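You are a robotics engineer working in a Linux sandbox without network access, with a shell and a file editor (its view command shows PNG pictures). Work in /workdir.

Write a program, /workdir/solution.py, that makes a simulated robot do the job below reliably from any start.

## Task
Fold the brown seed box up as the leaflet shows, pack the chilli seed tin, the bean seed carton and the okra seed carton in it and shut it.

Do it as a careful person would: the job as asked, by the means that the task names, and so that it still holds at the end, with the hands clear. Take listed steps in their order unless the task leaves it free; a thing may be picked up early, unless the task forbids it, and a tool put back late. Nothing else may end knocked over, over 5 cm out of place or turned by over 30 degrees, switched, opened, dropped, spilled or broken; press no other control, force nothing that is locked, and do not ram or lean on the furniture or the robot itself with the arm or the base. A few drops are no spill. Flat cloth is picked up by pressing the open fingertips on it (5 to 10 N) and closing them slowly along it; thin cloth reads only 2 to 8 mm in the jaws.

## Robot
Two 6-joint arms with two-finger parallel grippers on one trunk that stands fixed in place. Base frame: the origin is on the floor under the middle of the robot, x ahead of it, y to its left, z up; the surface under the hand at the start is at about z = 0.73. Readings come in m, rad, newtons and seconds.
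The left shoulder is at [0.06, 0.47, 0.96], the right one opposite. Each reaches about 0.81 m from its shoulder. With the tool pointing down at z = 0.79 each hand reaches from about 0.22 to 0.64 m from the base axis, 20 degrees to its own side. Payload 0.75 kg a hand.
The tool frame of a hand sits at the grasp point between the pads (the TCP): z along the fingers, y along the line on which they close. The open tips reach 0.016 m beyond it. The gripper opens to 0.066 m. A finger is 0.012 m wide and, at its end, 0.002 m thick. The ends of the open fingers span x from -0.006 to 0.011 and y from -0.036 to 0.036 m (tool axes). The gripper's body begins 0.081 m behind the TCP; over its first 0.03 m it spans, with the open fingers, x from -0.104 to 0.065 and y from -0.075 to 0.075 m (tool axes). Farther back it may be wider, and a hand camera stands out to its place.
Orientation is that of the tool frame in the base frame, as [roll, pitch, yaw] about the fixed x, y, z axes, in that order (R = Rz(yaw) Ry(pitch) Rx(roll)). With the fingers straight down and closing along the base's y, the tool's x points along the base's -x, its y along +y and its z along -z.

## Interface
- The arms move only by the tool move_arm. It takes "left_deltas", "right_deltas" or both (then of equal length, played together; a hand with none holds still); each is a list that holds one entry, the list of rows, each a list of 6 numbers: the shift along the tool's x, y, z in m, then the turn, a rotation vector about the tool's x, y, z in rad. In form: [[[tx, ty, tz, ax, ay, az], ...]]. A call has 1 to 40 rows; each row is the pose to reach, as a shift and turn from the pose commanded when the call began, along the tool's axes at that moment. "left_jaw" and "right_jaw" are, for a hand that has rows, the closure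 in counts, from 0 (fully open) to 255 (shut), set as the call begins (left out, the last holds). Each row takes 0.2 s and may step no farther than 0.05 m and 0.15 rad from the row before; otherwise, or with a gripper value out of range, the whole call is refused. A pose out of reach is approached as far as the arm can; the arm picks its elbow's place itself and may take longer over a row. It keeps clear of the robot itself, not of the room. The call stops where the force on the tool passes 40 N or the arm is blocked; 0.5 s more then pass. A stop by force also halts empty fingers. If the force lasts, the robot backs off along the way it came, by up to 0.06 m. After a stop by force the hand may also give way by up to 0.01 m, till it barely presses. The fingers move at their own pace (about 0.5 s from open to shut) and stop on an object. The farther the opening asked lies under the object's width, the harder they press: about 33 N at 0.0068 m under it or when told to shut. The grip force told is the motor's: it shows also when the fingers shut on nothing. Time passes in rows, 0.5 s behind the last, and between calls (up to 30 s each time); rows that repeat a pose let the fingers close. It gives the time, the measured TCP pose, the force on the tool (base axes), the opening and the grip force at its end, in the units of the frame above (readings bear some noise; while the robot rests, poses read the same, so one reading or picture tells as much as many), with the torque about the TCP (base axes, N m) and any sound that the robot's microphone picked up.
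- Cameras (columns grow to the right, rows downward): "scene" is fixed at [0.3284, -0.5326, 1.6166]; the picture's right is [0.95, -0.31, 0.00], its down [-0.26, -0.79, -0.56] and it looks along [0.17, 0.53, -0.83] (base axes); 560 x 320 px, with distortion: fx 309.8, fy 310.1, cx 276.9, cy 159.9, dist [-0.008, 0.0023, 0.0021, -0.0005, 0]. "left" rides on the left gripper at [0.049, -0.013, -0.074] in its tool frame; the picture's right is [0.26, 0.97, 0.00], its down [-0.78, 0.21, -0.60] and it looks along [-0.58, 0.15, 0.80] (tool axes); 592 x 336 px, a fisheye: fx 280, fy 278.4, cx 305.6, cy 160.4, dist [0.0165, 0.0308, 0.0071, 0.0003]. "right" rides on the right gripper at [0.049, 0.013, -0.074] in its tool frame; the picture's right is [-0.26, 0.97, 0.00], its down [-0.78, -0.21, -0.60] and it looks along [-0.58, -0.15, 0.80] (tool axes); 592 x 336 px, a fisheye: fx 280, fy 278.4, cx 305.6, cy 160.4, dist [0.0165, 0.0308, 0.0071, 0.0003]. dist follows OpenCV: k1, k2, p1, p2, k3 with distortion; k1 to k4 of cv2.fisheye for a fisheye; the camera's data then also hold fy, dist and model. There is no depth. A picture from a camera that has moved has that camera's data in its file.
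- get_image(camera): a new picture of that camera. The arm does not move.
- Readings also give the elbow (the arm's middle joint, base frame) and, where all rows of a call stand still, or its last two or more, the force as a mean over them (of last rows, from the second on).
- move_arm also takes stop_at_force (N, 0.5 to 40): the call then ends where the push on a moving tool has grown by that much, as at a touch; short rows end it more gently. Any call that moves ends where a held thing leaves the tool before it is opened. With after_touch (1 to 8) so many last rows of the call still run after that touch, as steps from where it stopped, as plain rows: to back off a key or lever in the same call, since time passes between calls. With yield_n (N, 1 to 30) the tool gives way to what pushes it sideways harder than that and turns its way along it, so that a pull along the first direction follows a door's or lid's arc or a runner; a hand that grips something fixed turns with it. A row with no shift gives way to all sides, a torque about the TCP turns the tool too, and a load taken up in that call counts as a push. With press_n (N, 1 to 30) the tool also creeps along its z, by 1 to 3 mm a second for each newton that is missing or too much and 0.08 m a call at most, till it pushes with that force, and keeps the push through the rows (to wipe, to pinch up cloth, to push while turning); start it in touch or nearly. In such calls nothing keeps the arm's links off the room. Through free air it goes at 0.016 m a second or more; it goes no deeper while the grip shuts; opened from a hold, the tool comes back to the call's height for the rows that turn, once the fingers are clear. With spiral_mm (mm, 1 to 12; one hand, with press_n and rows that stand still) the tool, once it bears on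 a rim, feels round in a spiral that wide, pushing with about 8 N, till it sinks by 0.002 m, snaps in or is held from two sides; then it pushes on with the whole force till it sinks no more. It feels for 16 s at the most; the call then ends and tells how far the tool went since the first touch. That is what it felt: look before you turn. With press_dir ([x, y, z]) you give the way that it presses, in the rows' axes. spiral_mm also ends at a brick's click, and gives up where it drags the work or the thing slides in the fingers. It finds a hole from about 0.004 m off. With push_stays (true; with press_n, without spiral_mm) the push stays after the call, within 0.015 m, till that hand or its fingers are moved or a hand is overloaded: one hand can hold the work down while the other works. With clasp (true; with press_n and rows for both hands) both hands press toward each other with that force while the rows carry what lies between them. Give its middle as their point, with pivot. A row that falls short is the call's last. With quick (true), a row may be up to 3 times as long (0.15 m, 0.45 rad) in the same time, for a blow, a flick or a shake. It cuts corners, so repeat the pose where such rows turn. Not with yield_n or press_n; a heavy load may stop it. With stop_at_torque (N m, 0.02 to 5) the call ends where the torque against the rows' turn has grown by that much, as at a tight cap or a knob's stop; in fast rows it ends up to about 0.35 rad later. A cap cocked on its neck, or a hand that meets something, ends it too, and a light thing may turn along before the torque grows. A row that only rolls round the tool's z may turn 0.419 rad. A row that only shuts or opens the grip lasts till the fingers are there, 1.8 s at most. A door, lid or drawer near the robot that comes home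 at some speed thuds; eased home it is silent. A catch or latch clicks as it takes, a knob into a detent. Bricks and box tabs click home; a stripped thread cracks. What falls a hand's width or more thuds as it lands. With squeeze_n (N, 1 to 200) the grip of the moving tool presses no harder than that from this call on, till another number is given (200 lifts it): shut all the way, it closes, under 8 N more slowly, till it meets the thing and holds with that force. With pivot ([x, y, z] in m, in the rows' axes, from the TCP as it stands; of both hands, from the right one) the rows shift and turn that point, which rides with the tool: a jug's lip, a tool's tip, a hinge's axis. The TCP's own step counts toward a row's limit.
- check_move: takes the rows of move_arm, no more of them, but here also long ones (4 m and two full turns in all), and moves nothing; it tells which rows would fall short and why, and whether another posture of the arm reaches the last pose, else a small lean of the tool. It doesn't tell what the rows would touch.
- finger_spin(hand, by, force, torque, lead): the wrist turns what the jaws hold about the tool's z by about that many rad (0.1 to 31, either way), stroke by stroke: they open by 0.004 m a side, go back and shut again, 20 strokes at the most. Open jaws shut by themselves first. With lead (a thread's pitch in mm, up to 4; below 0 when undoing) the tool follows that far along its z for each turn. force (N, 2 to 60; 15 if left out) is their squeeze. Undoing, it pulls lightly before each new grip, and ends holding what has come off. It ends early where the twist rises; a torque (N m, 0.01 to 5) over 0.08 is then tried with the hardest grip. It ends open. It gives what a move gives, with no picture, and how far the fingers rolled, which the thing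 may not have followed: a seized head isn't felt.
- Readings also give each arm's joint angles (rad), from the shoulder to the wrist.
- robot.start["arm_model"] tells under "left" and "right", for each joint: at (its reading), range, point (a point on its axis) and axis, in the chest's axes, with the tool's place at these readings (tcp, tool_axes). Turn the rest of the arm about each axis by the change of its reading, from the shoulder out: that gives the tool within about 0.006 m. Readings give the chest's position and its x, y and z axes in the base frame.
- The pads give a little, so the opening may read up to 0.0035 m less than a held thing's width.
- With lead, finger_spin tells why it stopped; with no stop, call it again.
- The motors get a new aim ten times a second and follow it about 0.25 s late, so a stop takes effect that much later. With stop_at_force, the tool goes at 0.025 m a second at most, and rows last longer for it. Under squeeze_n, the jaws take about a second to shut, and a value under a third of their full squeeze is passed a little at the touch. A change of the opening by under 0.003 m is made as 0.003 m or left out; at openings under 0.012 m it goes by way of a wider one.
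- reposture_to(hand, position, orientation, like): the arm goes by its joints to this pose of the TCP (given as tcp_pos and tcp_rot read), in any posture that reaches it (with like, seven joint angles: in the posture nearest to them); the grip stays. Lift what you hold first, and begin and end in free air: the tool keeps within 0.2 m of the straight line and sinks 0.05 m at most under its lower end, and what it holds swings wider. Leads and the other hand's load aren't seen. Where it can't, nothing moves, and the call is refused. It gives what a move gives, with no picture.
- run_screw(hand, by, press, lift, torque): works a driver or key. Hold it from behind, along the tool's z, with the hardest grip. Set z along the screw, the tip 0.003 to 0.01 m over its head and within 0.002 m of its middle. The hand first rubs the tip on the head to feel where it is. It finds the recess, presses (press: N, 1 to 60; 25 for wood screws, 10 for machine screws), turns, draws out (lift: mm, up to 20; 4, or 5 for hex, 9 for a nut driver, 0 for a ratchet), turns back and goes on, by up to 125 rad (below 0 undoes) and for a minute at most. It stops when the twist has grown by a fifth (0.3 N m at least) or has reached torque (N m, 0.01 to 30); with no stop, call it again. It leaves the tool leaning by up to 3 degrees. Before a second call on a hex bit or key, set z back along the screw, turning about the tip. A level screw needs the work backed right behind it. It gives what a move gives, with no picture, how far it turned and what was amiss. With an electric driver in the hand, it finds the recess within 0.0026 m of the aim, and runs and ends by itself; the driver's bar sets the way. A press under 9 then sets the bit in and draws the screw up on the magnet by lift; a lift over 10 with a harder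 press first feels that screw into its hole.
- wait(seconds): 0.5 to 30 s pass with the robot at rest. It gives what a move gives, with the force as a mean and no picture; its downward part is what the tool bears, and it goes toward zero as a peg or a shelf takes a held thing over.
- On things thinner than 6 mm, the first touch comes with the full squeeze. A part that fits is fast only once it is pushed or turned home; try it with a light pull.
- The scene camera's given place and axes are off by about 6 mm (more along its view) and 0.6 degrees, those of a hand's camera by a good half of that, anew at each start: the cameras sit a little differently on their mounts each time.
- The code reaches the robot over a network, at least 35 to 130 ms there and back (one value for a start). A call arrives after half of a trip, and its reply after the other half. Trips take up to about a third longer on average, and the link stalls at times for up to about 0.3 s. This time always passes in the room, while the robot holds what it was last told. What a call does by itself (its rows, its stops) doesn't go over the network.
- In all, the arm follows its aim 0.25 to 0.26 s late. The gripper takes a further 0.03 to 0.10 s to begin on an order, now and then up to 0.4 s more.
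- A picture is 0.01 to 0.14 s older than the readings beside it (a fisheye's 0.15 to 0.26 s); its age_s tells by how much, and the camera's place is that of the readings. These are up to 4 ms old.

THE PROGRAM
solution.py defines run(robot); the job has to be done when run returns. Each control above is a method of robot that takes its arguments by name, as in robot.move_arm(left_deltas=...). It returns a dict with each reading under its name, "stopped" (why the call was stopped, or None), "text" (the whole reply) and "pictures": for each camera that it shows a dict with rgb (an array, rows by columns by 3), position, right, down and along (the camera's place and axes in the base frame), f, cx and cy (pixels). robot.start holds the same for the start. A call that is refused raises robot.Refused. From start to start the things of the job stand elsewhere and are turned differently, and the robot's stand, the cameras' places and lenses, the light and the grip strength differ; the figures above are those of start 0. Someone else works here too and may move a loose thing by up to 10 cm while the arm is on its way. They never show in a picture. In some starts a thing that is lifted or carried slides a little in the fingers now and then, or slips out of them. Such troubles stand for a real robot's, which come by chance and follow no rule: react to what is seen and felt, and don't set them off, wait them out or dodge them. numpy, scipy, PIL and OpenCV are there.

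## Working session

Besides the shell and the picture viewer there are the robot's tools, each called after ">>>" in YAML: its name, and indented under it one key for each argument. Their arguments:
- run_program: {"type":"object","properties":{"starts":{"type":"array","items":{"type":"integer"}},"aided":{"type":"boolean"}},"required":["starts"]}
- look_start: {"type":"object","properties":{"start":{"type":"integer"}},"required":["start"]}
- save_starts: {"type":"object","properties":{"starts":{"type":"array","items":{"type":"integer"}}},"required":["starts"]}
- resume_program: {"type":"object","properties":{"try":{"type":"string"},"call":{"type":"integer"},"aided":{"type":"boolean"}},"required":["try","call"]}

Start 0 reads:
time_s: 0.0
left_tcp_pos: [0.3251, 0.1401, 1.0316]
left_tcp_rot: [3.133, -0.009, 3.14]
left_contact_force: [0.4, -0.1, 0.0]
left_torque: [0.02, 0.03, 0.01]
left_gripper_width: 0.0659
left_gripper_force: 0.0
left_joint angles: [0.894, 0.227, 0.0, 1.368, 0.002, 1.559, 0.89]
left_elbow: [0.139, 0.372, 1.239]
right_tcp_pos: [0.3117, -0.1682, 1.0536]
right_tcp_rot: [-3.135, -0.009, -3.14]
right_contact_force: [0.2, -0.2, -0.3]
right_torque: [0.01, -0.03, 0.01]
right_gripper_width: 0.0659
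right_gripper_force: 0.0
right_joint angles: [0.874, 0.12, 0.0, 1.442, 0.002, 1.592, 0.873]
right_elbow: [0.1209, -0.3969, 1.2511]
chest position: [0.0001, 0.0, 0.96]
chest axes: [[1.0, -0.0002, 0.0], [0.0002, 1.0, 0.0], [0.0, 0.0, 1.0]]
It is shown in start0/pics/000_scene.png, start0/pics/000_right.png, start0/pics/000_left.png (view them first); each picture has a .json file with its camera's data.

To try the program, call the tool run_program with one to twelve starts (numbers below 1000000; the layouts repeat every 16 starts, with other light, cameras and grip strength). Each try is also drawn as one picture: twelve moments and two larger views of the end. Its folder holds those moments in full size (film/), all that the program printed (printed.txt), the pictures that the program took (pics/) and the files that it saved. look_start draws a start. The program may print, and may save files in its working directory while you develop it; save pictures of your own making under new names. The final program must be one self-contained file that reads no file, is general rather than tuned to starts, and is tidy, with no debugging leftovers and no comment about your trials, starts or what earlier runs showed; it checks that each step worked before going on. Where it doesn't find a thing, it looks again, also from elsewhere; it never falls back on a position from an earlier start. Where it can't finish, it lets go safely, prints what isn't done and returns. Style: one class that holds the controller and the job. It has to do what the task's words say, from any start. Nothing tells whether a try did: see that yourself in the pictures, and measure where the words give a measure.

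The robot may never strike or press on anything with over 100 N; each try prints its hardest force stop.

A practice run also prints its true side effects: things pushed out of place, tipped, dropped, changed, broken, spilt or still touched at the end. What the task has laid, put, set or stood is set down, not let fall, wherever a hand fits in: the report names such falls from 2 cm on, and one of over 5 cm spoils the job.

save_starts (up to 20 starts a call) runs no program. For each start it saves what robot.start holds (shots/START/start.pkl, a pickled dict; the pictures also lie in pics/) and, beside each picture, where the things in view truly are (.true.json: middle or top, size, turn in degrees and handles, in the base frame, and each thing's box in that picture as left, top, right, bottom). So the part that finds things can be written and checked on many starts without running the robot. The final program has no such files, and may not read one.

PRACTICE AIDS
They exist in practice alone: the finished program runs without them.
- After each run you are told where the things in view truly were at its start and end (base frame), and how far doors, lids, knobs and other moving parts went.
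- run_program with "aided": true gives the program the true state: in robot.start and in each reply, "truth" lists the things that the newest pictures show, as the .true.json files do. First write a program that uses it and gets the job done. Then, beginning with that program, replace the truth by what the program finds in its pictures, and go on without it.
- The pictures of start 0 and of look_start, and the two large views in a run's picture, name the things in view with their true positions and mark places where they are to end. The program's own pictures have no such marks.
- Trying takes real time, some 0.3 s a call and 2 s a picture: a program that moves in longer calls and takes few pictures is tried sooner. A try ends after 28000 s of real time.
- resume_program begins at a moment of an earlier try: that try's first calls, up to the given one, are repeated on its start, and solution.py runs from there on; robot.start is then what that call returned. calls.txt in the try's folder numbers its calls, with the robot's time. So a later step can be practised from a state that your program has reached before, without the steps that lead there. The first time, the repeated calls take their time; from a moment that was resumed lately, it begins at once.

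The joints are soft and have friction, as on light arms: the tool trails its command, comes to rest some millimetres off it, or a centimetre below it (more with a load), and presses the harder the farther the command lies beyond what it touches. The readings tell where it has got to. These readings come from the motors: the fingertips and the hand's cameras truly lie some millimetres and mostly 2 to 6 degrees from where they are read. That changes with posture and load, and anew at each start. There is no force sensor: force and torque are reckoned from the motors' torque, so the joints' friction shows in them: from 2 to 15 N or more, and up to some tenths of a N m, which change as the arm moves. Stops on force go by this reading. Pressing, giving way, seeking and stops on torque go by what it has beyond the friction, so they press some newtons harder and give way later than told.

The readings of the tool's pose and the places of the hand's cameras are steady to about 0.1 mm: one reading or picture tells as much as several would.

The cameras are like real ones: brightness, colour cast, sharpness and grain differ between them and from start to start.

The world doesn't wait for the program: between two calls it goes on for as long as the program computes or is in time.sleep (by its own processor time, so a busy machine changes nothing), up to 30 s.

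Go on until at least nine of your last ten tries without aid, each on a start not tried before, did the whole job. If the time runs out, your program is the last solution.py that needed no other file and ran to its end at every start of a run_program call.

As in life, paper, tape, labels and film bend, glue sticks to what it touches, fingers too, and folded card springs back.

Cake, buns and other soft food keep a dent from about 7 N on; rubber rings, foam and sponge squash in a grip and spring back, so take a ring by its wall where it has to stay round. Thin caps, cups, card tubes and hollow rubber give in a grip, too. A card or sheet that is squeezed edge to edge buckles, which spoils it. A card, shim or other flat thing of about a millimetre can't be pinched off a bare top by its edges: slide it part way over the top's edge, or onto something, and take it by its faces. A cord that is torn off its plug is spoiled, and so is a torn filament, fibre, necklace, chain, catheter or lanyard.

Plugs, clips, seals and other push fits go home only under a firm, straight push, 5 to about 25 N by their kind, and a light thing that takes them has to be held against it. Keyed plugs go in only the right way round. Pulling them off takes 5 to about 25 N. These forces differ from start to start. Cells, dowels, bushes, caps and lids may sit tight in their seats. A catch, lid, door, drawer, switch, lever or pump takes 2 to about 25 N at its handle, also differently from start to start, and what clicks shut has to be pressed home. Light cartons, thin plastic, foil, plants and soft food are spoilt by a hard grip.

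```bash
cd /workdir; ls -laR . | head -50; cat start0/pics/*.json; nproc; python3 -c "import cv2, scipy, numpy; print(cv2.__version__, scipy.__version__, numpy.__version__)"
```

```text
.:
total 16
drwxr-xr-x  4 agent agent 4096 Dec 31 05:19 .
drwxr-xr-x 22 root  root  4096 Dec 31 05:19 ..
drwxr-xr-x  2 agent agent 4096 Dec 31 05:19 pics
drwxr-xr-x  3 agent agent 4096 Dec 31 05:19 start0

./pics:
total 8
drwxr-xr-x 2 agent agent 4096 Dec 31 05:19 .
drwxr-xr-x 4 agent agent 4096 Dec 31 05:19 ..

./start0:
total 12
drwxr-xr-x 3 agent agent 4096 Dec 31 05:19 .
drwxr-xr-x 4 agent agent 4096 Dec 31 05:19 ..
drwxr-xr-x 2 agent agent 4096 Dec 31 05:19 pics

./start0/pics:
total 976
drwxr-xr-x 2 agent agent   4096 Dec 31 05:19 .
drwxr-xr-x 3 agent agent   4096 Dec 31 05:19 ..
-rw-r--r-- 1 agent agent    273 Jan  1  1970 000_left.json
-rw-r--r-- 1 agent agent 333848 Jan  1  1970 000_left.png
-rw-r--r-- 1 agent agent    276 Jan  1  1970 000_right.json
-rw-r--r-- 1 agent agent 329859 Jan  1  1970 000_right.png
-rw-r--r-- 1 agent agent    275 Jan  1  1970 000_scene.json
-rw-r--r-- 1 agent agent 307807 Jan  1  1970 000_scene.png
{"position": [0.2766, 0.1268, 1.1055], "right": [-0.2553, 0.9668, 0.0113], "down": [0.7812, 0.1993, 0.5916], "along": [0.5697, 0.1598, -0.8062], "f": 280.0, "cx": 305.6, "cy": 160.4, "fy": 278.4, "dist": [0.0165, 0.0308, 0.0071, 0.0003], "model": "fisheye", "age_s": 0.233}{"position": [0.2642, -0.1548, 1.1272], "right": [0.2538, 0.9672, -0.0084], "down": [0.7812, -0.1998, 0.5914], "along": [0.5703, -0.1567, -0.8063], "f": 280.0, "cx": 305.6, "cy": 160.4, "fy": 278.4, "dist": [0.0165, 0.0308, 0.0071, 0.0003], "model": "fisheye", "age_s": 0.239}{"position": [0.3284, -0.5326, 1.6166], "right": [0.9504, -0.3109, 0.0], "down": [-0.258, -0.7886, -0.5582], "along":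 [0.1735, 0.5305, -0.8297], "f": 309.8, "cx": 276.9, "cy": 159.9, "fy": 310.1, "dist": [-0.008, 0.0023, 0.0021, -0.0005, 0], "model": "radial", "age_s": 0.04}2
4.12.0 1.16.1 2.3.5
```

View /workdir/start0/pics/000_scene.png

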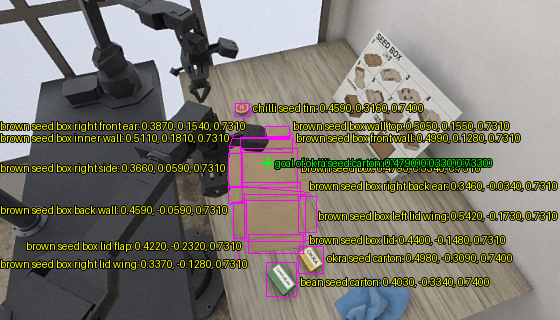

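View /workdir/start0/pics/000_right.png

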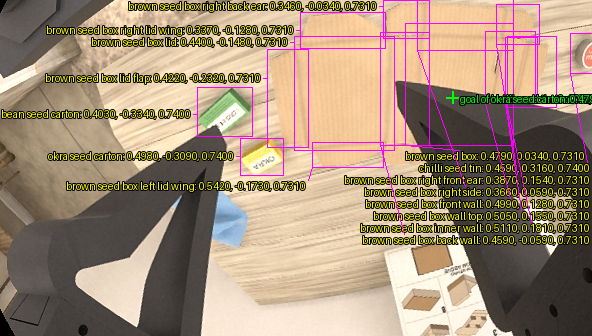

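View /workdir/start0/pics/000_left.png

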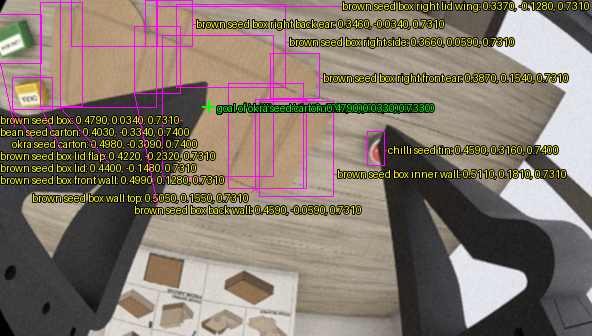

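>>> save_starts:
  starts: [0,1,2,3,4,5,6,7,8,9,10,11,12,13,14,15]

```text
shots/0: start.pkl, pics/000_scene.true.json, pics/000_right.true.json, pics/000_left.true.json
shots/1: start.pkl, pics/000_scene.true.json, pics/000_right.true.json, pics/000_left.true.json
shots/2: start.pkl, pics/000_scene.true.json, pics/000_right.true.json, pics/000_left.true.json
shots/3: start.pkl, pics/000_scene.true.json, pics/000_right.true.json, pics/000_left.true.json
shots/4: start.pkl, pics/000_scene.true.json, pics/000_right.true.json, pics/000_left.true.json
shots/5: start.pkl, pics/000_scene.true.json, pics/000_right.true.json, pics/000_left.true.json
shots/6: start.pkl, pics/000_scene.true.json, pics/000_right.true.json, pics/000_left.true.json
shots/7: start.pkl, pics/000_scene.true.json, pics/000_right.true.json, pics/000_left.true.json
shots/8: start.pkl, pics/000_scene.true.json, pics/000_right.true.json, pics/000_left.true.json
shots/9: start.pkl, pics/000_scene.true.json, pics/000_right.true.json, pics/000_left.true.json
shots/10: start.pkl, pics/000_scene.true.json, pics/000_right.true.json, pics/000_left.true.json
shots/11: start.pkl, pics/000_scene.true.json, pics/000_right.true.json, pics/000_left.true.json
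shots/12: start.pkl, pics/000_scene.true.json, pics/000_right.true.json, pics/000_left.true.json
shots/13: start.pkl, pics/000_scene.true.json, pics/000_right.true.json, pics/000_left.true.json
shots/14: start.pkl, pics/000_scene.true.json, pics/000_right.true.json, pics/000_left.true.json
shots/15: start.pkl, pics/000_scene.true.json, pics/000_right.true.json, pics/000_left.true.json
```

```bash
cd /workdir; ls -R shots/0; cat shots/0/pics/000_scene.true.json; echo; python3 -c "
import pickle
s=pickle.load(open('shots/0/start.pkl','rb'))
for k,v in s.items():
    if k=='pictures':
        for c,p in v.items():
            print(c,{a:(b if a!='rgb' else b.shape) for a,b in p.items()})
    else: print(k,v)
"
```

```text
shots/0:
pics
start.pkl

shots/0/pics:
000_left.json
000_left.png
000_left.true.json
000_right.json
000_right.png
000_right.true.json
000_scene.json
000_scene.png
000_scene.true.json
{"time_s": 0.0, "things": [{"name": "brown seed box", "centre": [0.479, 0.034, 0.731], "size": [0.183, 0.143, 0.003], "yaw": 168.0, "tilt": 0, "foot_top_z": [0.73, 0.733], "box": [241, 148, 297, 187]}, {"name": "chilli seed tin", "centre": [0.459, 0.316, 0.74], "size": [0.051, 0.051, 0.02], "yaw": -100.0, "tilt": 0, "foot_top_z": [0.73, 0.75], "box": [235, 103, 249, 116]}, {"name": "brown seed box inside", "top": [0.479, 0.033, 0.733], "size": [0.156, 0.106], "yaw": 168.0}, {"name": "bean seed carton", "centre": [0.403, -0.334, 0.74], "size": [0.075, 0.045, 0.02], "yaw": -70.0, "tilt": 0, "foot_top_z": [0.73, 0.75], "box": [266, 262, 296, 296]}, {"name": "okra seed carton", "centre": [0.498, -0.309, 0.74], "size": [0.06, 0.04, 0.02], "yaw": -76.0, "tilt": 0, "foot_top_z": [0.73, 0.75], "box": [298, 246, 323, 273]}, {"name": "brown seed box right front ear", "centre": [0.387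, 0.154, 0.731], "handles": [[0.396, 0.175, 0.731]], "moves": "turns", "axis": [0.98, -0.21, 0.0], "pivot": [0.38, 0.126, 0.731], "now": -0.0, "shut_open": [90.0, 0.0], "box": [229, 146, 240, 153]}, {"name": "brown seed box right side", "centre": [0.366, 0.059, 0.731], "moves": "turns", "axis": [0.21, 0.98, 0.0], "pivot": [0.39, 0.054, 0.731], "now": 0.0, "shut_open": [90.0, 0.0], "box": [228, 153, 242, 187]}, {"name": "brown seed box right lid wing", "centre": [0.337, -0.128, 0.731], "handles": [[0.321, -0.136, 0.731]], "moves": "turns", "axis": [0.21, 0.98, 0.0], "pivot": [0.355, -0.129, 0.731], "now": 0.0, "shut_open": [90.0, 0.0], "box": [233, 202, 246, 238]}, {"name": "brown seed box lid flap", "centre": [0.422, -0.232, 0.731], "handles": [[0.419, -0.244, 0.731]], "moves": "turns", "axis": [-0.98, 0.21, 0.0], "pivot": [0.426, -0.212, 0.731], "now": -0.0, "shut_open": [90.0, 0.0], "box": [248, 234, 303, 253]}, {"name": "brown seed box lid", "centre": [0.44, -0.148, 0.731], "moves": "turns", "axis": [-0.98, 0.21, 0.0], "pivot": [0.454, -0.082, 0.731], "now": -0.0, "shut_open": [90.0, 0.0], "box": [244, 194, 305, 241]}, {"name": "brown seed box front wall", "centre": [0.499, 0.128, 0.731], "moves": "turns", "axis": [0.98, -0.21, 0.0], "pivot": [0.494, 0.104, 0.731], "now": -0.0, "shut_open": [90.0, 0.0], "box": [240, 137, 292, 152]}, {"name": "brown seed box right back ear", "centre": [0.346, -0.034, 0.731], "handles": [[0.346, -0.055, 0.731]], "moves": "turns", "axis": [-0.98, 0.21, 0.0], "pivot": [0.351, -0.008, 0.731], "now": 0.0, "shut_open": [90.0, 0.0], "box": [228, 186, 242, 203]}, {"name": "brown seed box wall top", "centre": [0.505, 0.155, 0.731], "moves": "turns", "axis": [0.98, -0.21, 0.0], "pivot": [0.505, 0.151, 0.731], "now": -0.0, "shut_open": [90.0, 0.0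], "box": [268, 136, 289, 139]}, {"name": "brown seed box inner wall", "centre": [0.511, 0.181, 0.731], "handles": [[0.514, 0.196, 0.731]], "moves": "turns", "axis": [0.98, -0.21, 0.0], "pivot": [0.506, 0.158, 0.731], "now": 0.0, "shut_open": [90.0, 0.0], "box": [265, 126, 289, 138]}, {"name": "brown seed box back wall", "centre": [0.459, -0.059, 0.731], "moves": "turns", "axis": [-0.98, 0.21, 0.0], "pivot": [0.464, -0.036, 0.731], "now": -0.0, "shut_open": [90.0, 0.0], "box": [242, 182, 300, 200]}, {"name": "brown seed box left lid wing", "centre": [0.542, -0.173, 0.731], "handles": [[0.553, -0.187, 0.731]], "moves": "turns", "axis": [-0.21, -0.98, 0.0], "pivot": [0.525, -0.166, 0.731], "now": 0.0, "shut_open": [90.0, 0.0], "box": [298, 196, 316, 232]}]}
stopped None
text time_s: 0.0
left_tcp_pos: [0.3251, 0.1401, 1.0316]
left_tcp_rot: [3.133, -0.009, 3.14]
left_contact_force: [0.4, -0.1, 0.0]
left_torque: [0.02, 0.03, 0.01]
left_gripper_width: 0.0659
left_gripper_force: 0.0
left_joint angles: [0.894, 0.227, 0.0, 1.368, 0.002, 1.559, 0.89]
left_elbow: [0.139, 0.372, 1.239]
right_tcp_pos: [0.3117, -0.1682, 1.0536]
right_tcp_rot: [-3.135, -0.009, -3.14]
right_contact_force: [0.2, -0.2, -0.3]
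right_torque: [0.01, -0.03, 0.01]
right_gripper_width: 0.0659
right_gripper_force: 0.0
right_joint angles: [0.874, 0.12, 0.0, 1.442, 0.002, 1.592, 0.873]
right_elbow: [0.1209, -0.3969, 1.2511]
chest position: [0.0001, 0.0, 0.96]
chest axes: [[1.0, -0.0002, 0.0], [0.0002, 1.0, 0.0], [0.0, 0.0, 1.0]]
time_s 0.0
left_tcp_pos [0.3251, 0.1401, 1.0316]
left_tcp_rot [3.133, -0.009, 3.14]
left_contact_force [0.4, -0.1, 0.0]
left_torque [0.02, 0.03, 0.01]
left_gripper_width 0.0659
left_gripper_force 0.0
left_joint angles [0.894, 0.227, 0.0, 1.368, 0.002, 1.559, 0.89]
left_elbow [0.139, 0.372, 1.239]
right_tcp_pos [0.3117, -0.1682, 1.0536]
right_tcp_rot [-3.135, -0.009, -3.14]
right_contact_force [0.2, -0.2, -0.3]
right_torque [0.01, -0.03, 0.01]
right_gripper_width 0.0659
right_gripper_force 0.0
right_joint angles [0.874, 0.12, 0.0, 1.442, 0.002, 1.592, 0.873]
right_elbow [0.1209, -0.3969, 1.2511]
chest position [0.0001, 0.0, 0.96]
chest axes [[1.0, -0.0002, 0.0], [0.0002, 1.0, 0.0], [0.0, 0.0, 1.0]]
scene {'position': array([ 0.3284, -0.5326,  1.6166]), 'right': array([ 0.9504, -0.3109,  0.    ]), 'down': array([-0.258 , -0.7886, -0.5582]), 'along': array([ 0.1735,  0.5305, -0.8297]), 'f': 309.8, 'cx': 276.9, 'cy': 159.9, 'fy': 310.1, 'dist': array([-0.008 ,  0.0023,  0.0021, -0.0005,  0.    ]), 'model': 'radial', 'age_s': 0.04, 'rgb': (320, 560, 3)}
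right {'position': array([ 0.2642, -0.1548,  1.1272]), 'right': array([ 0.2538,  0.9672, -0.0084]), 'down': array([ 0.7812, -0.1998,  0.5914]), 'along': array([ 0.5703, -0.1567, -0.8063]), 'f': 280.0, 'cx': 305.6, 'cy': 160.4, 'fy': 278.4, 'dist': array([0.0165, 0.0308, 0.0071, 0.0003]), 'model': 'fisheye', 'age_s': 0.239, 'rgb': (336, 592, 3)}
left {'position': array([0.2766, 0.1268, 1.1055]), 'right': array([-0.2553,  0.9668,  0.0113]), 'down': array([0.7812, 0.1993, 0.5916]), 'along': array([ 0.5697,  0.1598, -0.8062]), 'f': 280.0, 'cx': 305.6, 'cy': 160.4, 'fy': 278.4, 'dist': array([0.0165, 0.0308, 0.0071, 0.0003]), 'model': 'fisheye', 'age_s': 0.233, 'rgb': (336, 592, 3)}
arm_model {'left': {'at': [0.89326, 0.22777, 0.0, 1.36851, 0.00209, 1.55788, 0.89082], 'range': [[-3.05433, 3.05433], [-1.81514, 1.22173], [0.0, 0.0], [0.03491, 3.10669], [-3.05433, 3.05433], [-1.8326, 2.19911], [-3.05433, 3.05433]], 'point': [[0.06, 0.47, -0.0481], [0.06, 0.47, 0.0], [0.06, 0.47, 0.0], [0.1388, 0.372, 0.2788], [0.2641, 0.2162, 0.2737], [0.3268, 0.1384, 0.2712], [0.3258, 0.1392, 0.1665]], 'axis': [[0.0, 0.0, -1.0], [0.7791, 0.6268, 0.0], [0.0, 0.0, 0.0], [0.7791, 0.6268, 0.0], [-0.6266, 0.7789, 0.0254], [0.7791, 0.6269, -0.0021], [0.0094, -0.0084, 0.9999]], 'slides': [False, False, False, False, False, False, False], 'tcp': [0.325, 0.14, 0.0715], 'tool_axes': [[-1.0, 0.0016, 0.0086], [0.0017, 1.0, 0.0084], [-0.0086, 0.0084, -0.9999]]}, 'right': {'at': [0.87476, 0.1206, 0.0, 1.44112, 0.00209, 1.59122, 0.87214], 'range': [[-3.05433, 3.05433], [-1.81514, 1.22173], [0.0, 0.0], [0.03491, 3.10669], [-3.05433, 3.05433], [-1.8326, 2.19911], [-3.05433, 3.05433]], 'point': [[0.06, -0.47, -0.048], [0.06, -0.47, 0.0], [0.06, -0.47, 0.0], [0.121, -0.397, 0.2907], [0.2493, -0.2435, 0.2925], [0.3134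, -0.1668, 0.2934], [0.3125, -0.1675, 0.1887]], 'axis': [[0.0, 0.0, 1.0], [-0.7673, 0.6412, 0.0], [0.0, 0.0, 0.0], [-0.7673, 0.6412, 0.0], [0.6412, 0.7673, 0.0091], [-0.7673, 0.6412, 0.0022], [-0.0089, -0.0073, -0.9999]], 'slides': [False, False, False, False, False, False, False], 'tcp': [0.3117, -0.1682, 0.0937], 'tool_axes': [[-1.0, -0.0017, 0.0082], [-0.0017, 1.0, -0.0073], [-0.0081, -0.0073, -0.9999]]}}
```

```bash
cd /workdir; mkdir -p v; python3 -c "
import cv2,numpy as np
for c in ['scene','left','right']:
    im=cv2.imread(f'shots/0/pics/000_{c}.png')
    cv2.imwrite(f'v/s0_{c}.png',cv2.resize(im,None,fx=3,fy=3,interpolation=cv2.INTER_CUBIC))
ims=[cv2.imread(f'shots/{i}/pics/000_scene.png') for i in range(16)]
for i,im in enumerate(ims): cv2.putText(im,str(i),(10,30),0,1,(0,0,255),2)
cv2.imwrite('v/all_a.png',np.vstack([np.hstack(ims[r*3:r*3+3]) for r in range(3)]))
cv2.imwrite('v/all_b.png',np.vstack([np.hstack((ims+ims)[9+r*3:9+r*3+3]) for r in range(3)]))
"
```

```text
(no output)
```

View /workdir/v/s0_scene.png

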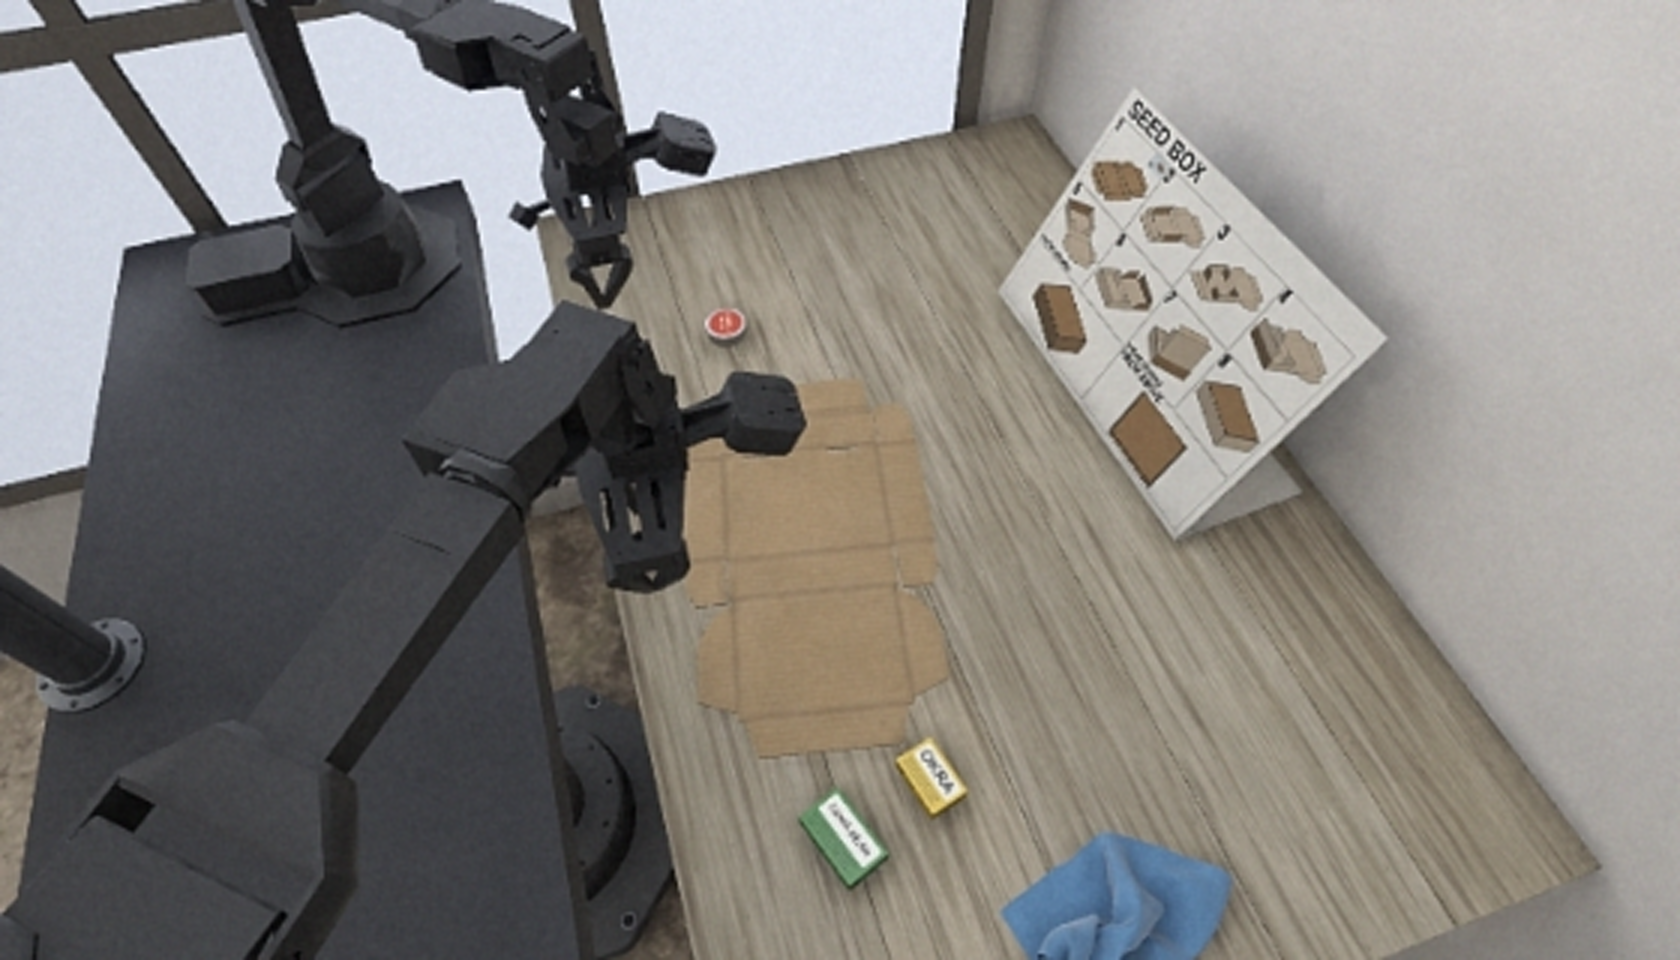

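View /workdir/v/s0_left.png

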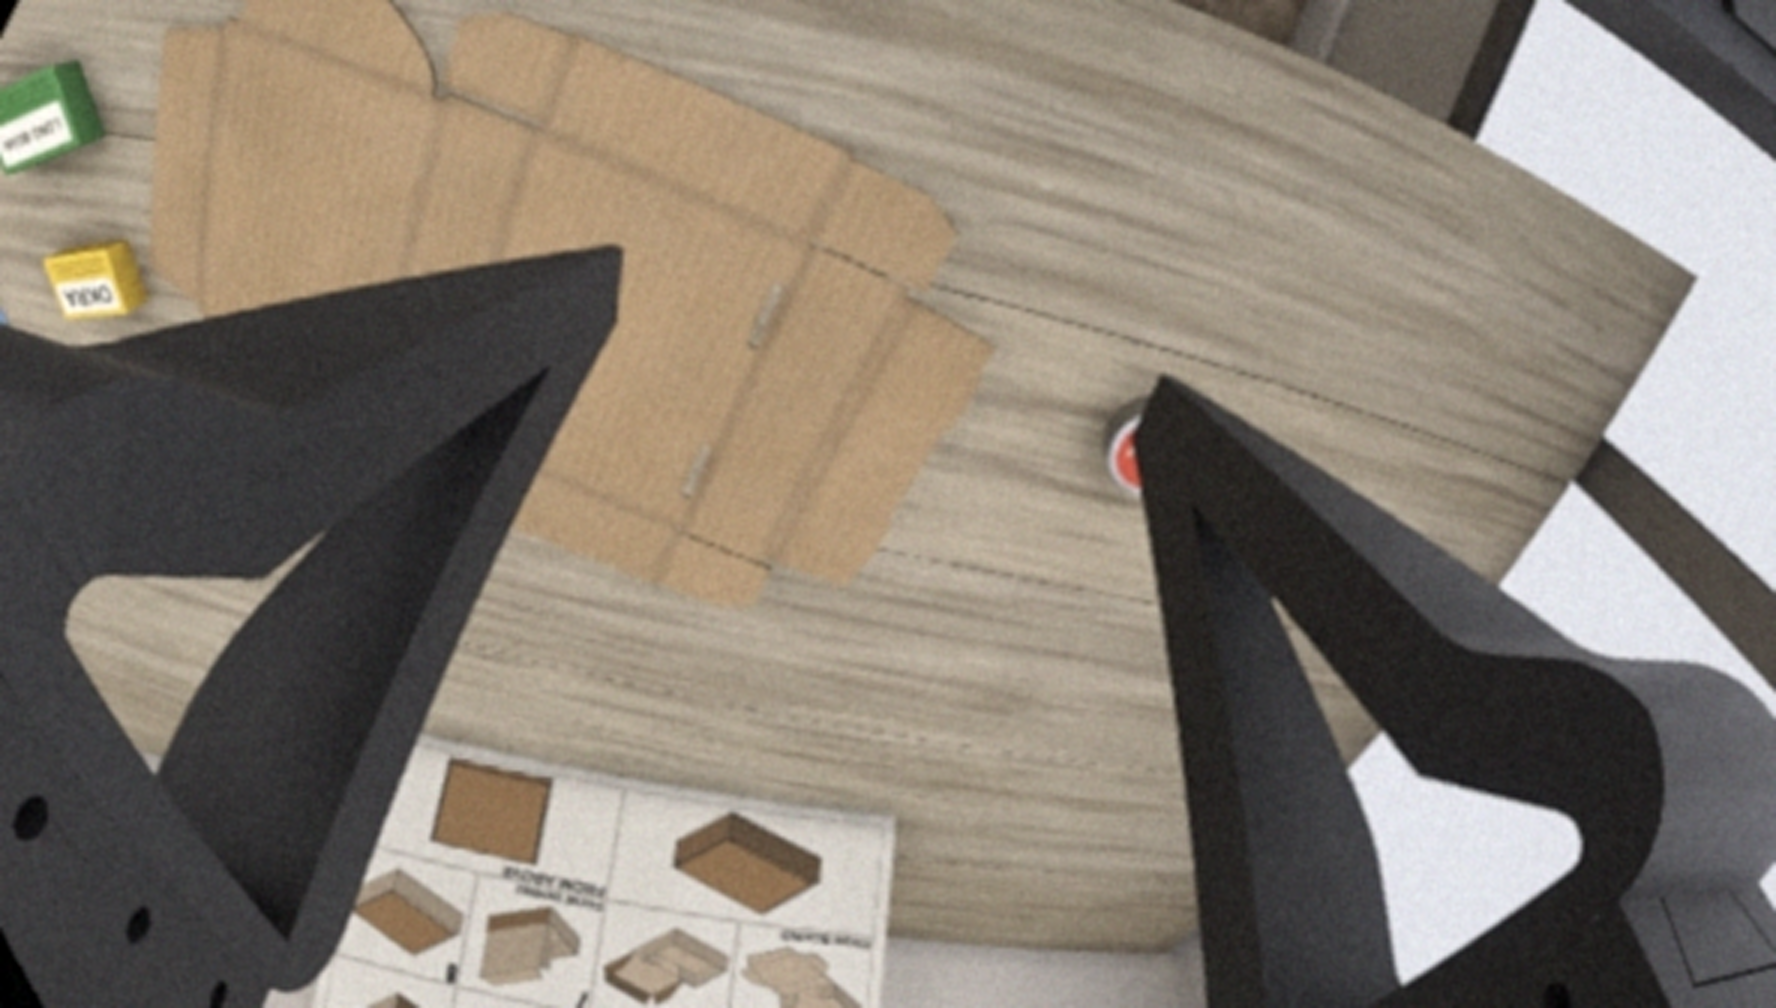

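View /workdir/v/all_a.png

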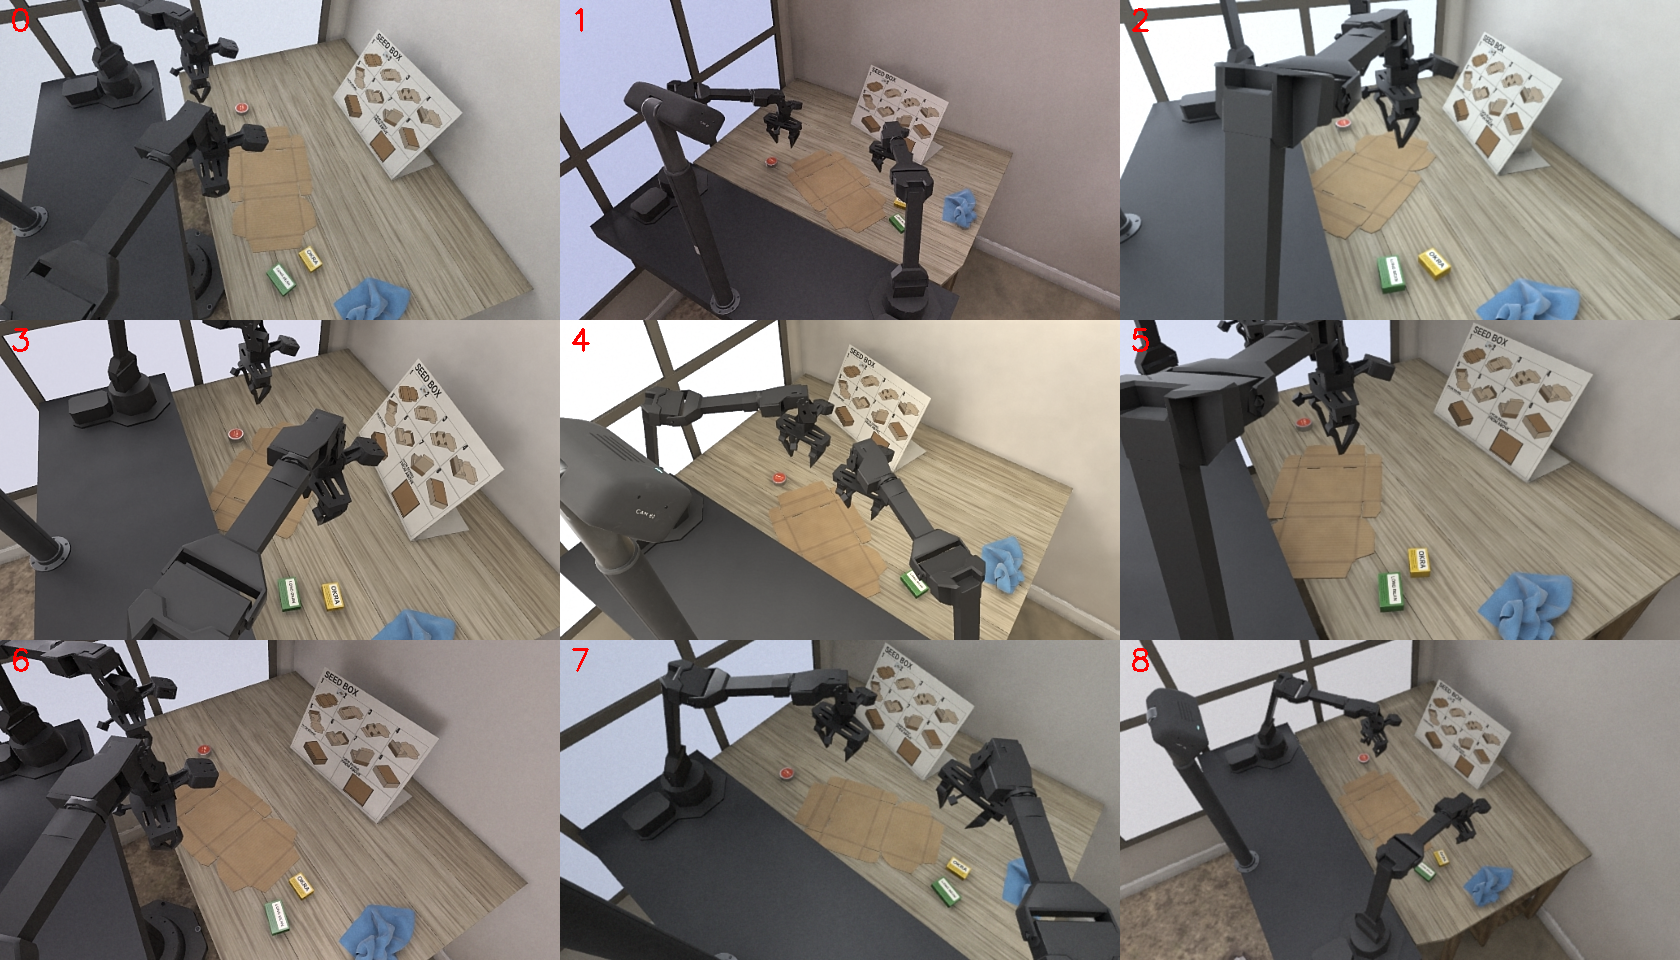

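View /workdir/v/all_b.png

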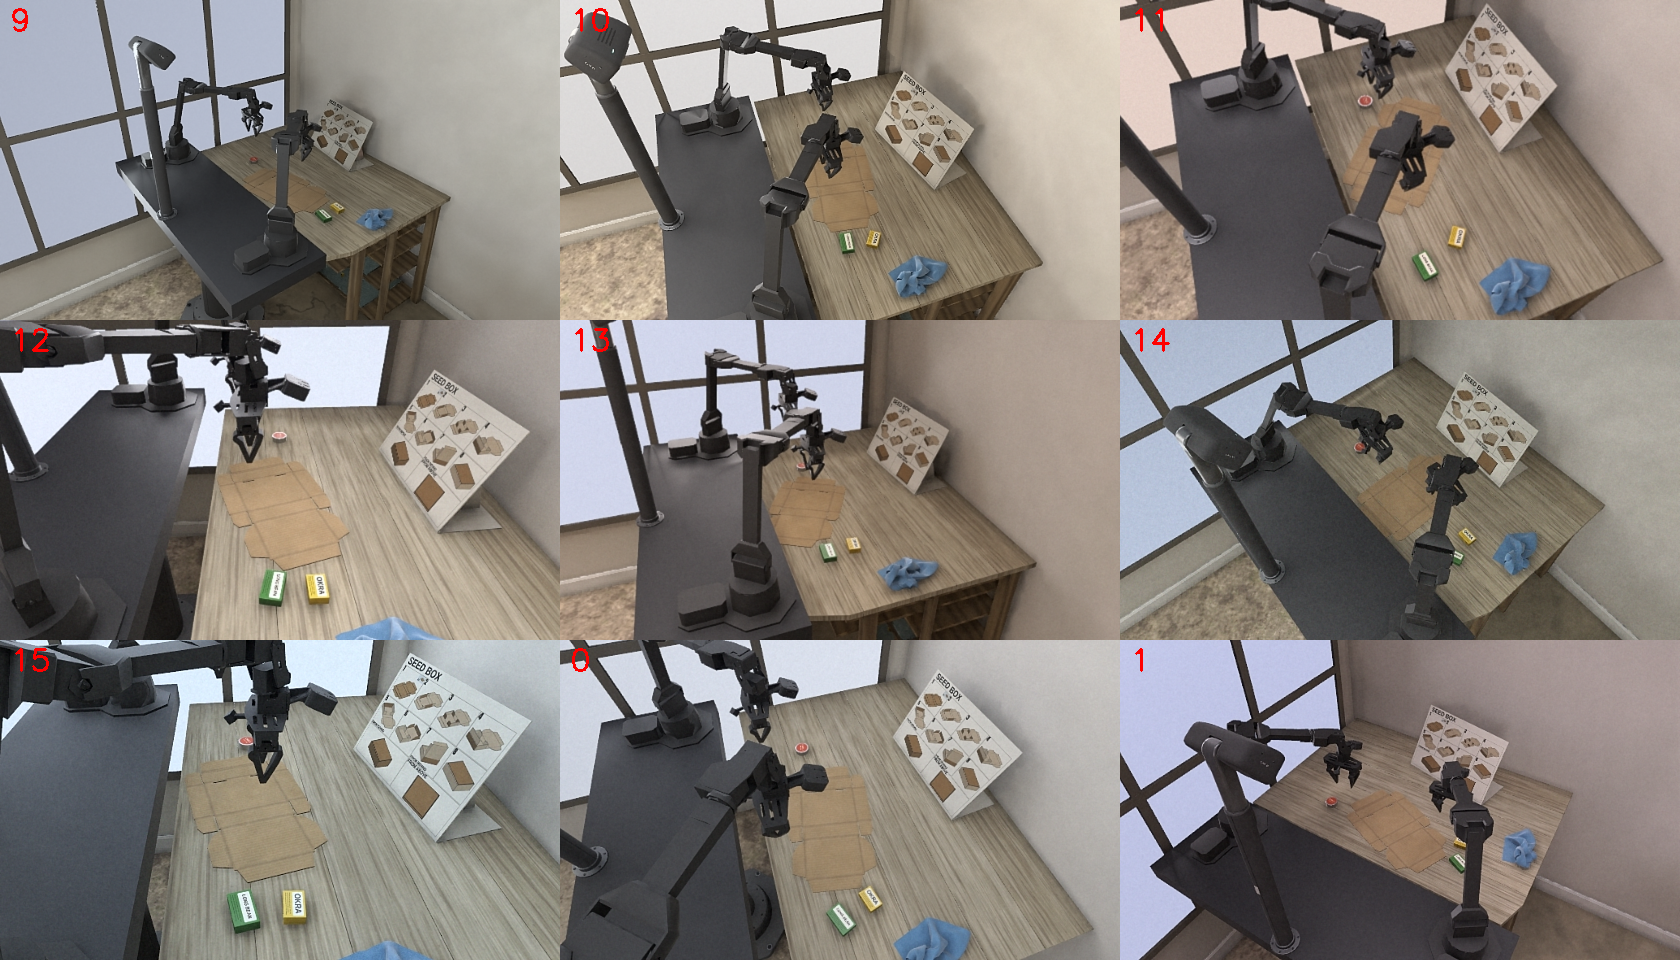

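```bash
cd /workdir; python3 -c "
import json,pickle
for i in range(16):
    T={}
    for c in ['scene','left','right']:
        for t in json.load(open(f'shots/{i}/pics/000_{c}.true.json'))['things']: T[t['name']]=t
    s=pickle.load(open(f'shots/{i}/start.pkl','rb'))
    print(i,*[(T[n]['centre'],T[n]['yaw']) if n in T else None for n in ['brown seed box','chilli seed tin','bean seed carton','okra seed carton']], T['brown seed box']['size'], T['chilli seed tin']['size'],T['bean seed carton']['size'],T['okra seed carton']['size'])
    print('    ',s['pictures']['scene']['position'],s['pictures']['scene']['f'],s['pictures']['left']['f'],s['left_tcp_pos'],s['right_tcp_pos'],s['chest position'])
    if i in (5,):
        for n,t in T.items(): print(t)
"
```

```text
0 ([0.479, 0.034, 0.731], 168.0) ([0.459, 0.316, 0.74], -100.0) ([0.403, -0.334, 0.74], -70.0) ([0.498, -0.309, 0.74], -76.0) [0.183, 0.143, 0.003] [0.051, 0.051, 0.02] [0.075, 0.045, 0.02] [0.06, 0.04, 0.02]
     [ 0.3284 -0.5326  1.6166] 309.8 280.0 [0.3251, 0.1401, 1.0316] [0.3117, -0.1682, 1.0536] [0.0001, 0.0, 0.96]
1 ([0.47, 0.056, 0.731], 157.0) ([0.421, 0.32, 0.74], -94.0) ([0.408, -0.302, 0.74], -116.0) ([0.503, -0.27, 0.74], -87.0) [0.183, 0.143, 0.003] [0.051, 0.051, 0.02] [0.075, 0.045, 0.02] [0.06, 0.04, 0.02]
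     [-0.5782 -0.624   2.0347] 425.3 280.0 [0.3726, 0.1892, 0.9593] [0.4296, -0.2292, 0.9629] [-0.0002, 0.0001, 0.9601]
2 ([0.3, 0.098, 0.731], -50.0) ([0.334, 0.417, 0.74], -92.0) ([0.289, -0.208, 0.74], -99.0) ([0.383, -0.216, 0.74], -76.0) [0.183, 0.143, 0.003] [0.051, 0.051, 0.02] [0.075, 0.045, 0.02] [0.06, 0.04, 0.02]
     [ 0.1462 -0.6468  1.3591] 359.4 280.0 [0.3651, 0.2613, 0.997] [0.3406, -0.0965, 1.0029] [-0.0001, -0.0001, 0.96]
3 ([0.348, 0.059, 0.731], -46.0) ([0.336, 0.298, 0.74], -112.0) ([0.29, -0.266, 0.74], -103.0) ([0.384, -0.312, 0.74], -104.0) [0.183, 0.143, 0.003] [0.051, 0.051, 0.02] [0.075, 0.045, 0.02] [0.06, 0.04, 0.02]
     [ 0.1558 -0.5498  1.6001] 356.1 280.0 [0.3774, 0.1803, 0.9991] [0.3559, -0.2197, 1.0284] [-0.0001, -0.0001, 0.96]
4 ([0.349, 0.12, 0.731], 150.0) ([0.421, 0.349, 0.74], -75.0) ([0.338, -0.237, 0.74], -112.0) ([0.461, -0.278, 0.74], -84.0) [0.183, 0.143, 0.003] [0.051, 0.051, 0.02] [0.075, 0.045, 0.02] [0.06, 0.04, 0.02]
     [-0.2771 -0.3877  1.8696] 425.3 280.0 [0.3249, 0.1416, 1.0519] [0.2816, -0.0696, 1.0363] [-0.0001, -0.0002, 0.96]
5 ([0.354, 0.048, 0.731], 151.0) ([0.388, 0.344, 0.74], -98.0) ([0.339, -0.321, 0.74], -114.0) ([0.423, -0.289, 0.74], -116.0) [0.183, 0.143, 0.003] [0.051, 0.051, 0.02] [0.075, 0.045, 0.02] [0.06, 0.04, 0.02]
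     [ 0.1449 -0.6969  1.3954] 380.2 280.0 [0.2674, 0.1127, 1.0649] [0.3277, -0.1337, 0.9969] [-0.0, -0.0002, 0.96]
{'name': 'brown seed box', 'centre': [0.354, 0.048, 0.731], 'size': [0.183, 0.143, 0.003], 'yaw': 151.0, 'tilt': 0, 'foot_top_z': [0.73, 0.733], 'box': [373, -91, 557, 99]}
{'name': 'chilli seed tin', 'centre': [0.388, 0.344, 0.74], 'size': [0.051, 0.051, 0.02], 'yaw': -98.0, 'tilt': 0, 'foot_top_z': [0.73, 0.75], 'box': [604, -16, 638, 34]}
{'name': 'brown seed box inside', 'top': [0.354, 0.047, 0.733], 'size': [0.156, 0.106], 'yaw': 151.0}
{'name': 'bean seed carton', 'centre': [0.339, -0.321, 0.74], 'size': [0.075, 0.045, 0.02], 'yaw': -114.0, 'tilt': 0, 'foot_top_z': [0.73, 0.75], 'box': [152, 57, 215, 103]}
{'name': 'okra seed carton', 'centre': [0.423, -0.289, 0.74], 'size': [0.06, 0.04, 0.02], 'yaw': -116.0, 'tilt': 0, 'foot_top_z': [0.73, 0.75], 'box': [207, 106, 253, 144]}
{'name': 'brown seed box left lid wing', 'centre': [0.356, -0.168, 0.731], 'handles': [[0.363, -0.184, 0.731]], 'moves': 'turns', 'axis': [-0.48, -0.88, 0.0], 'pivot': [0.342, -0.157, 0.731], 'now': 0.0, 'shut_open': [90.0, 0.0], 'box': [251, 30, 350, 71]}
{'name': 'brown seed box lid', 'centre': [0.265, -0.115, 0.731], 'moves': 'turns', 'axis': [-0.88, 0.48, 0.0], 'pivot': [0.297, -0.057, 0.731], 'now': -0.0, 'shut_open': [90.0, 0.0], 'box': [246, -115, 411, 53]}
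{'name': 'brown seed box left back ear', 'centre': [0.41, -0.09, 0.731], 'handles': [[0.392, -0.104, 0.731]], 'moves': 'turns', 'axis': [-0.88, 0.48, 0.0], 'pivot': [0.424, -0.067, 0.731], 'now': 0.0, 'shut_open': [90.0, 0.0], 'box': [344, 53, 394, 94]}
{'name': 'brown seed box back wall', 'centre': [0.309, -0.036, 0.731], 'moves': 'turns', 'axis': [-0.88, 0.48, 0.0], 'pivot': [0.32, -0.014, 0.731], 'now': -0.0, 'shut_open': [90.0, 0.0], 'box': [342, -101, 460, 68]}
{'name': 'brown seed box lid flap', 'centre': [0.224, -0.191, 0.731], 'handles': [[0.218, -0.202, 0.731]], 'moves': 'turns', 'axis': [-0.88, 0.48, 0.0], 'pivot': [0.234, -0.173, 0.731], 'now': -0.0, 'shut_open': [90.0, 0.0], 'box': [213, -110, 268, 28]}
{'name': 'brown seed box right lid wing', 'centre': [0.172, -0.068, 0.731], 'handles': [[0.154, -0.071, 0.731]], 'moves': 'turns', 'axis': [0.48, 0.88, 0.0], 'pivot': [0.189, -0.074, 0.731], 'now': 0.0, 'shut_open': [90.0, 0.0], 'box': [281, -138, 387, -94]}
{'name': 'brown seed box left side', 'centre': [0.456, -0.007, 0.731], 'moves': 'turns', 'axis': [-0.48, -0.88, 0.0], 'pivot': [0.435, 0.005, 0.731], 'now': 0.0, 'shut_open': [90.0, 0.0], 'box': [380, 61, 480, 103]}
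{'name': 'brown seed box right back ear', 'centre': [0.207, 0.02, 0.731], 'handles': [[0.201, 0.0, 0.731]], 'moves': 'turns', 'axis': [-0.88, 0.48, 0.0], 'pivot': [0.22, 0.044, 0.731], 'now': 0.0, 'shut_open': [90.0, 0.0], 'box': [381, -135, 457, -79]}
{'name': 'brown seed box right side', 'centre': [0.253, 0.104, 0.731], 'moves': 'turns', 'axis': [0.48, 0.88, 0.0], 'pivot': [0.274, 0.092, 0.731], 'now': 0.0, 'shut_open': [90.0, 0.0], 'box': [422, -125, 556, -28]}
{'name': 'brown seed box right front ear', 'centre': [0.299, 0.189, 0.731], 'handles': [[0.314, 0.207, 0.731]], 'moves': 'turns', 'axis': [0.88, -0.48, 0.0], 'pivot': [0.285, 0.164, 0.731], 'now': -0.0, 'shut_open': [90.0, 0.0], 'box': [517, -79, 579, -14]}
{'name': 'brown seed box front wall', 'centre': [0.4, 0.133, 0.731], 'moves': 'turns', 'axis': [0.88, -0.48, 0.0], 'pivot': [0.389, 0.111, 0.731], 'now': -0.0, 'shut_open': [90.0, 0.0], 'box': [456, -56, 580, 104]}
6 ([0.451, 0.059, 0.731], -164.0) ([0.521, 0.326, 0.74], -115.0) ([0.461, -0.313, 0.74], -104.0) ([0.557, -0.276, 0.74], -87.0) [0.183, 0.143, 0.003] [0.051, 0.051, 0.02] [0.075, 0.045, 0.02] [0.06, 0.04, 0.02]
     [ 0.3533 -0.5198  1.5399] 308.6 280.0 [0.338, 0.1076, 1.0382] [0.3208, -0.1496, 1.0406] [-0.0001, -0.0001, 0.96]
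7 ([0.357, 0.065, 0.731], -161.0) ([0.34, 0.349, 0.74], -95.0) ([0.326, -0.299, 0.74], -108.0) ([0.411, -0.292, 0.74], -90.0) [0.183, 0.143, 0.003] [0.051, 0.051, 0.02] [0.075, 0.045, 0.02] [0.06, 0.04, 0.02]
     [-0.0947 -0.2519  1.6476] 325.4 280.0 [0.3364, 0.1103, 1.0418] [0.3584, -0.2163, 1.0443] [0.0004, -0.0, 0.96]
8 ([0.361, 0.052, 0.731], -176.0) ([0.417, 0.306, 0.74], -98.0) ([0.369, -0.314, 0.74], -72.0) ([0.454, -0.296, 0.74], -98.0) [0.183, 0.143, 0.003] [0.051, 0.051, 0.02] [0.075, 0.045, 0.02] [0.06, 0.04, 0.02]
     [-0.0712 -0.8755  2.2455] 425.3 280.0 [0.3932, 0.1425, 0.9784] [0.4663, -0.3227, 0.9639] [-0.0, 0.0001, 0.9601]
9 ([0.408, 0.04, 0.731], -168.0) ([0.451, 0.321, 0.74], -93.0) ([0.419, -0.319, 0.74], -98.0) ([0.512, -0.312, 0.74], -92.0) [0.183, 0.143, 0.003] [0.051, 0.051, 0.02] [0.075, 0.045, 0.02] [0.06, 0.04, 0.02]
     [-0.6967 -1.4939  1.9283] 425.3 280.0 [0.3281, 0.1331, 1.0322] [0.3709, -0.1932, 1.0224] [-0.0001, 0.0001, 0.96]
10 ([0.445, 0.115, 0.731], 171.0) ([0.392, 0.349, 0.74], -96.0) ([0.367, -0.229, 0.74], -99.0) ([0.464, -0.248, 0.74], -125.0) [0.183, 0.143, 0.003] [0.051, 0.051, 0.02] [0.075, 0.045, 0.02] [0.06, 0.04, 0.02]
     [ 0.0817 -1.0103  2.0826] 425.3 280.0 [0.428, 0.2546, 0.9981] [0.3376, -0.1075, 1.0351] [0.0, -0.0002, 0.9601]
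11 ([0.39, 0.075, 0.731], -42.0) ([0.386, 0.357, 0.74], -93.0) ([0.342, -0.287, 0.74], -85.0) ([0.464, -0.242, 0.74], -129.0) [0.183, 0.143, 0.003] [0.051, 0.051, 0.02] [0.075, 0.045, 0.02] [0.06, 0.04, 0.02]
     [ 0.1057 -0.6458  1.8993] 425.3 280.0 [0.3764, 0.1822, 0.9895] [0.3203, -0.1518, 1.0333] [0.0001, -0.0001, 0.9601]
12 ([0.419, 0.026, 0.731], -164.0) ([0.462, 0.335, 0.74], -90.0) ([0.406, -0.325, 0.74], -103.0) ([0.496, -0.334, 0.74], -91.0) [0.183, 0.143, 0.003] [0.051, 0.051, 0.02] [0.075, 0.045, 0.02] [0.06, 0.04, 0.02]
     [ 0.3878 -0.8083  1.3425] 355.8 280.0 [0.3368, 0.1087, 1.0028] [0.3698, -0.1955, 0.9972] [0.0, -0.0001, 0.96]
13 ([0.378, 0.092, 0.731], 151.0) ([0.425, 0.348, 0.74], -83.0) ([0.342, -0.252, 0.74], -95.0) ([0.438, -0.245, 0.74], -99.0) [0.183, 0.143, 0.003] [0.051, 0.051, 0.02] [0.075, 0.045, 0.02] [0.06, 0.04, 0.02]
     [-0.0317 -1.3072  1.702 ] 425.3 280.0 [0.3149, 0.1631, 1.0426] [0.3227, -0.1452, 1.005] [-0.0001, 0.0001, 0.9601]
14 ([0.358, -0.017, 0.731], -88.0) ([0.395, 0.308, 0.74], -80.0) ([0.352, -0.334, 0.74], -68.0) ([0.45, -0.311, 0.74], -93.0) [0.183, 0.143, 0.003] [0.051, 0.051, 0.02] [0.075, 0.045, 0.02] [0.06, 0.04, 0.02]
     [-0.2403 -0.7259  2.2332] 425.3 280.0 [0.2873, 0.0417, 1.0443] [0.3367, -0.2486, 1.0625] [0.0, 0.0001, 0.96]
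15 ([0.367, 0.106, 0.731], -169.0) ([0.388, 0.343, 0.74], -67.0) ([0.343, -0.266, 0.74], -81.0) ([0.435, -0.269, 0.74], -96.0) [0.183, 0.143, 0.003] [0.051, 0.051, 0.02] [0.075, 0.045, 0.02] [0.06, 0.04, 0.02]
     [ 0.3451 -0.7304  1.3315] 407.8 280.0 [0.3293, 0.1308, 1.0494] [0.3941, -0.1397, 0.9679] [0.0, -0.0001, 0.9599]
```

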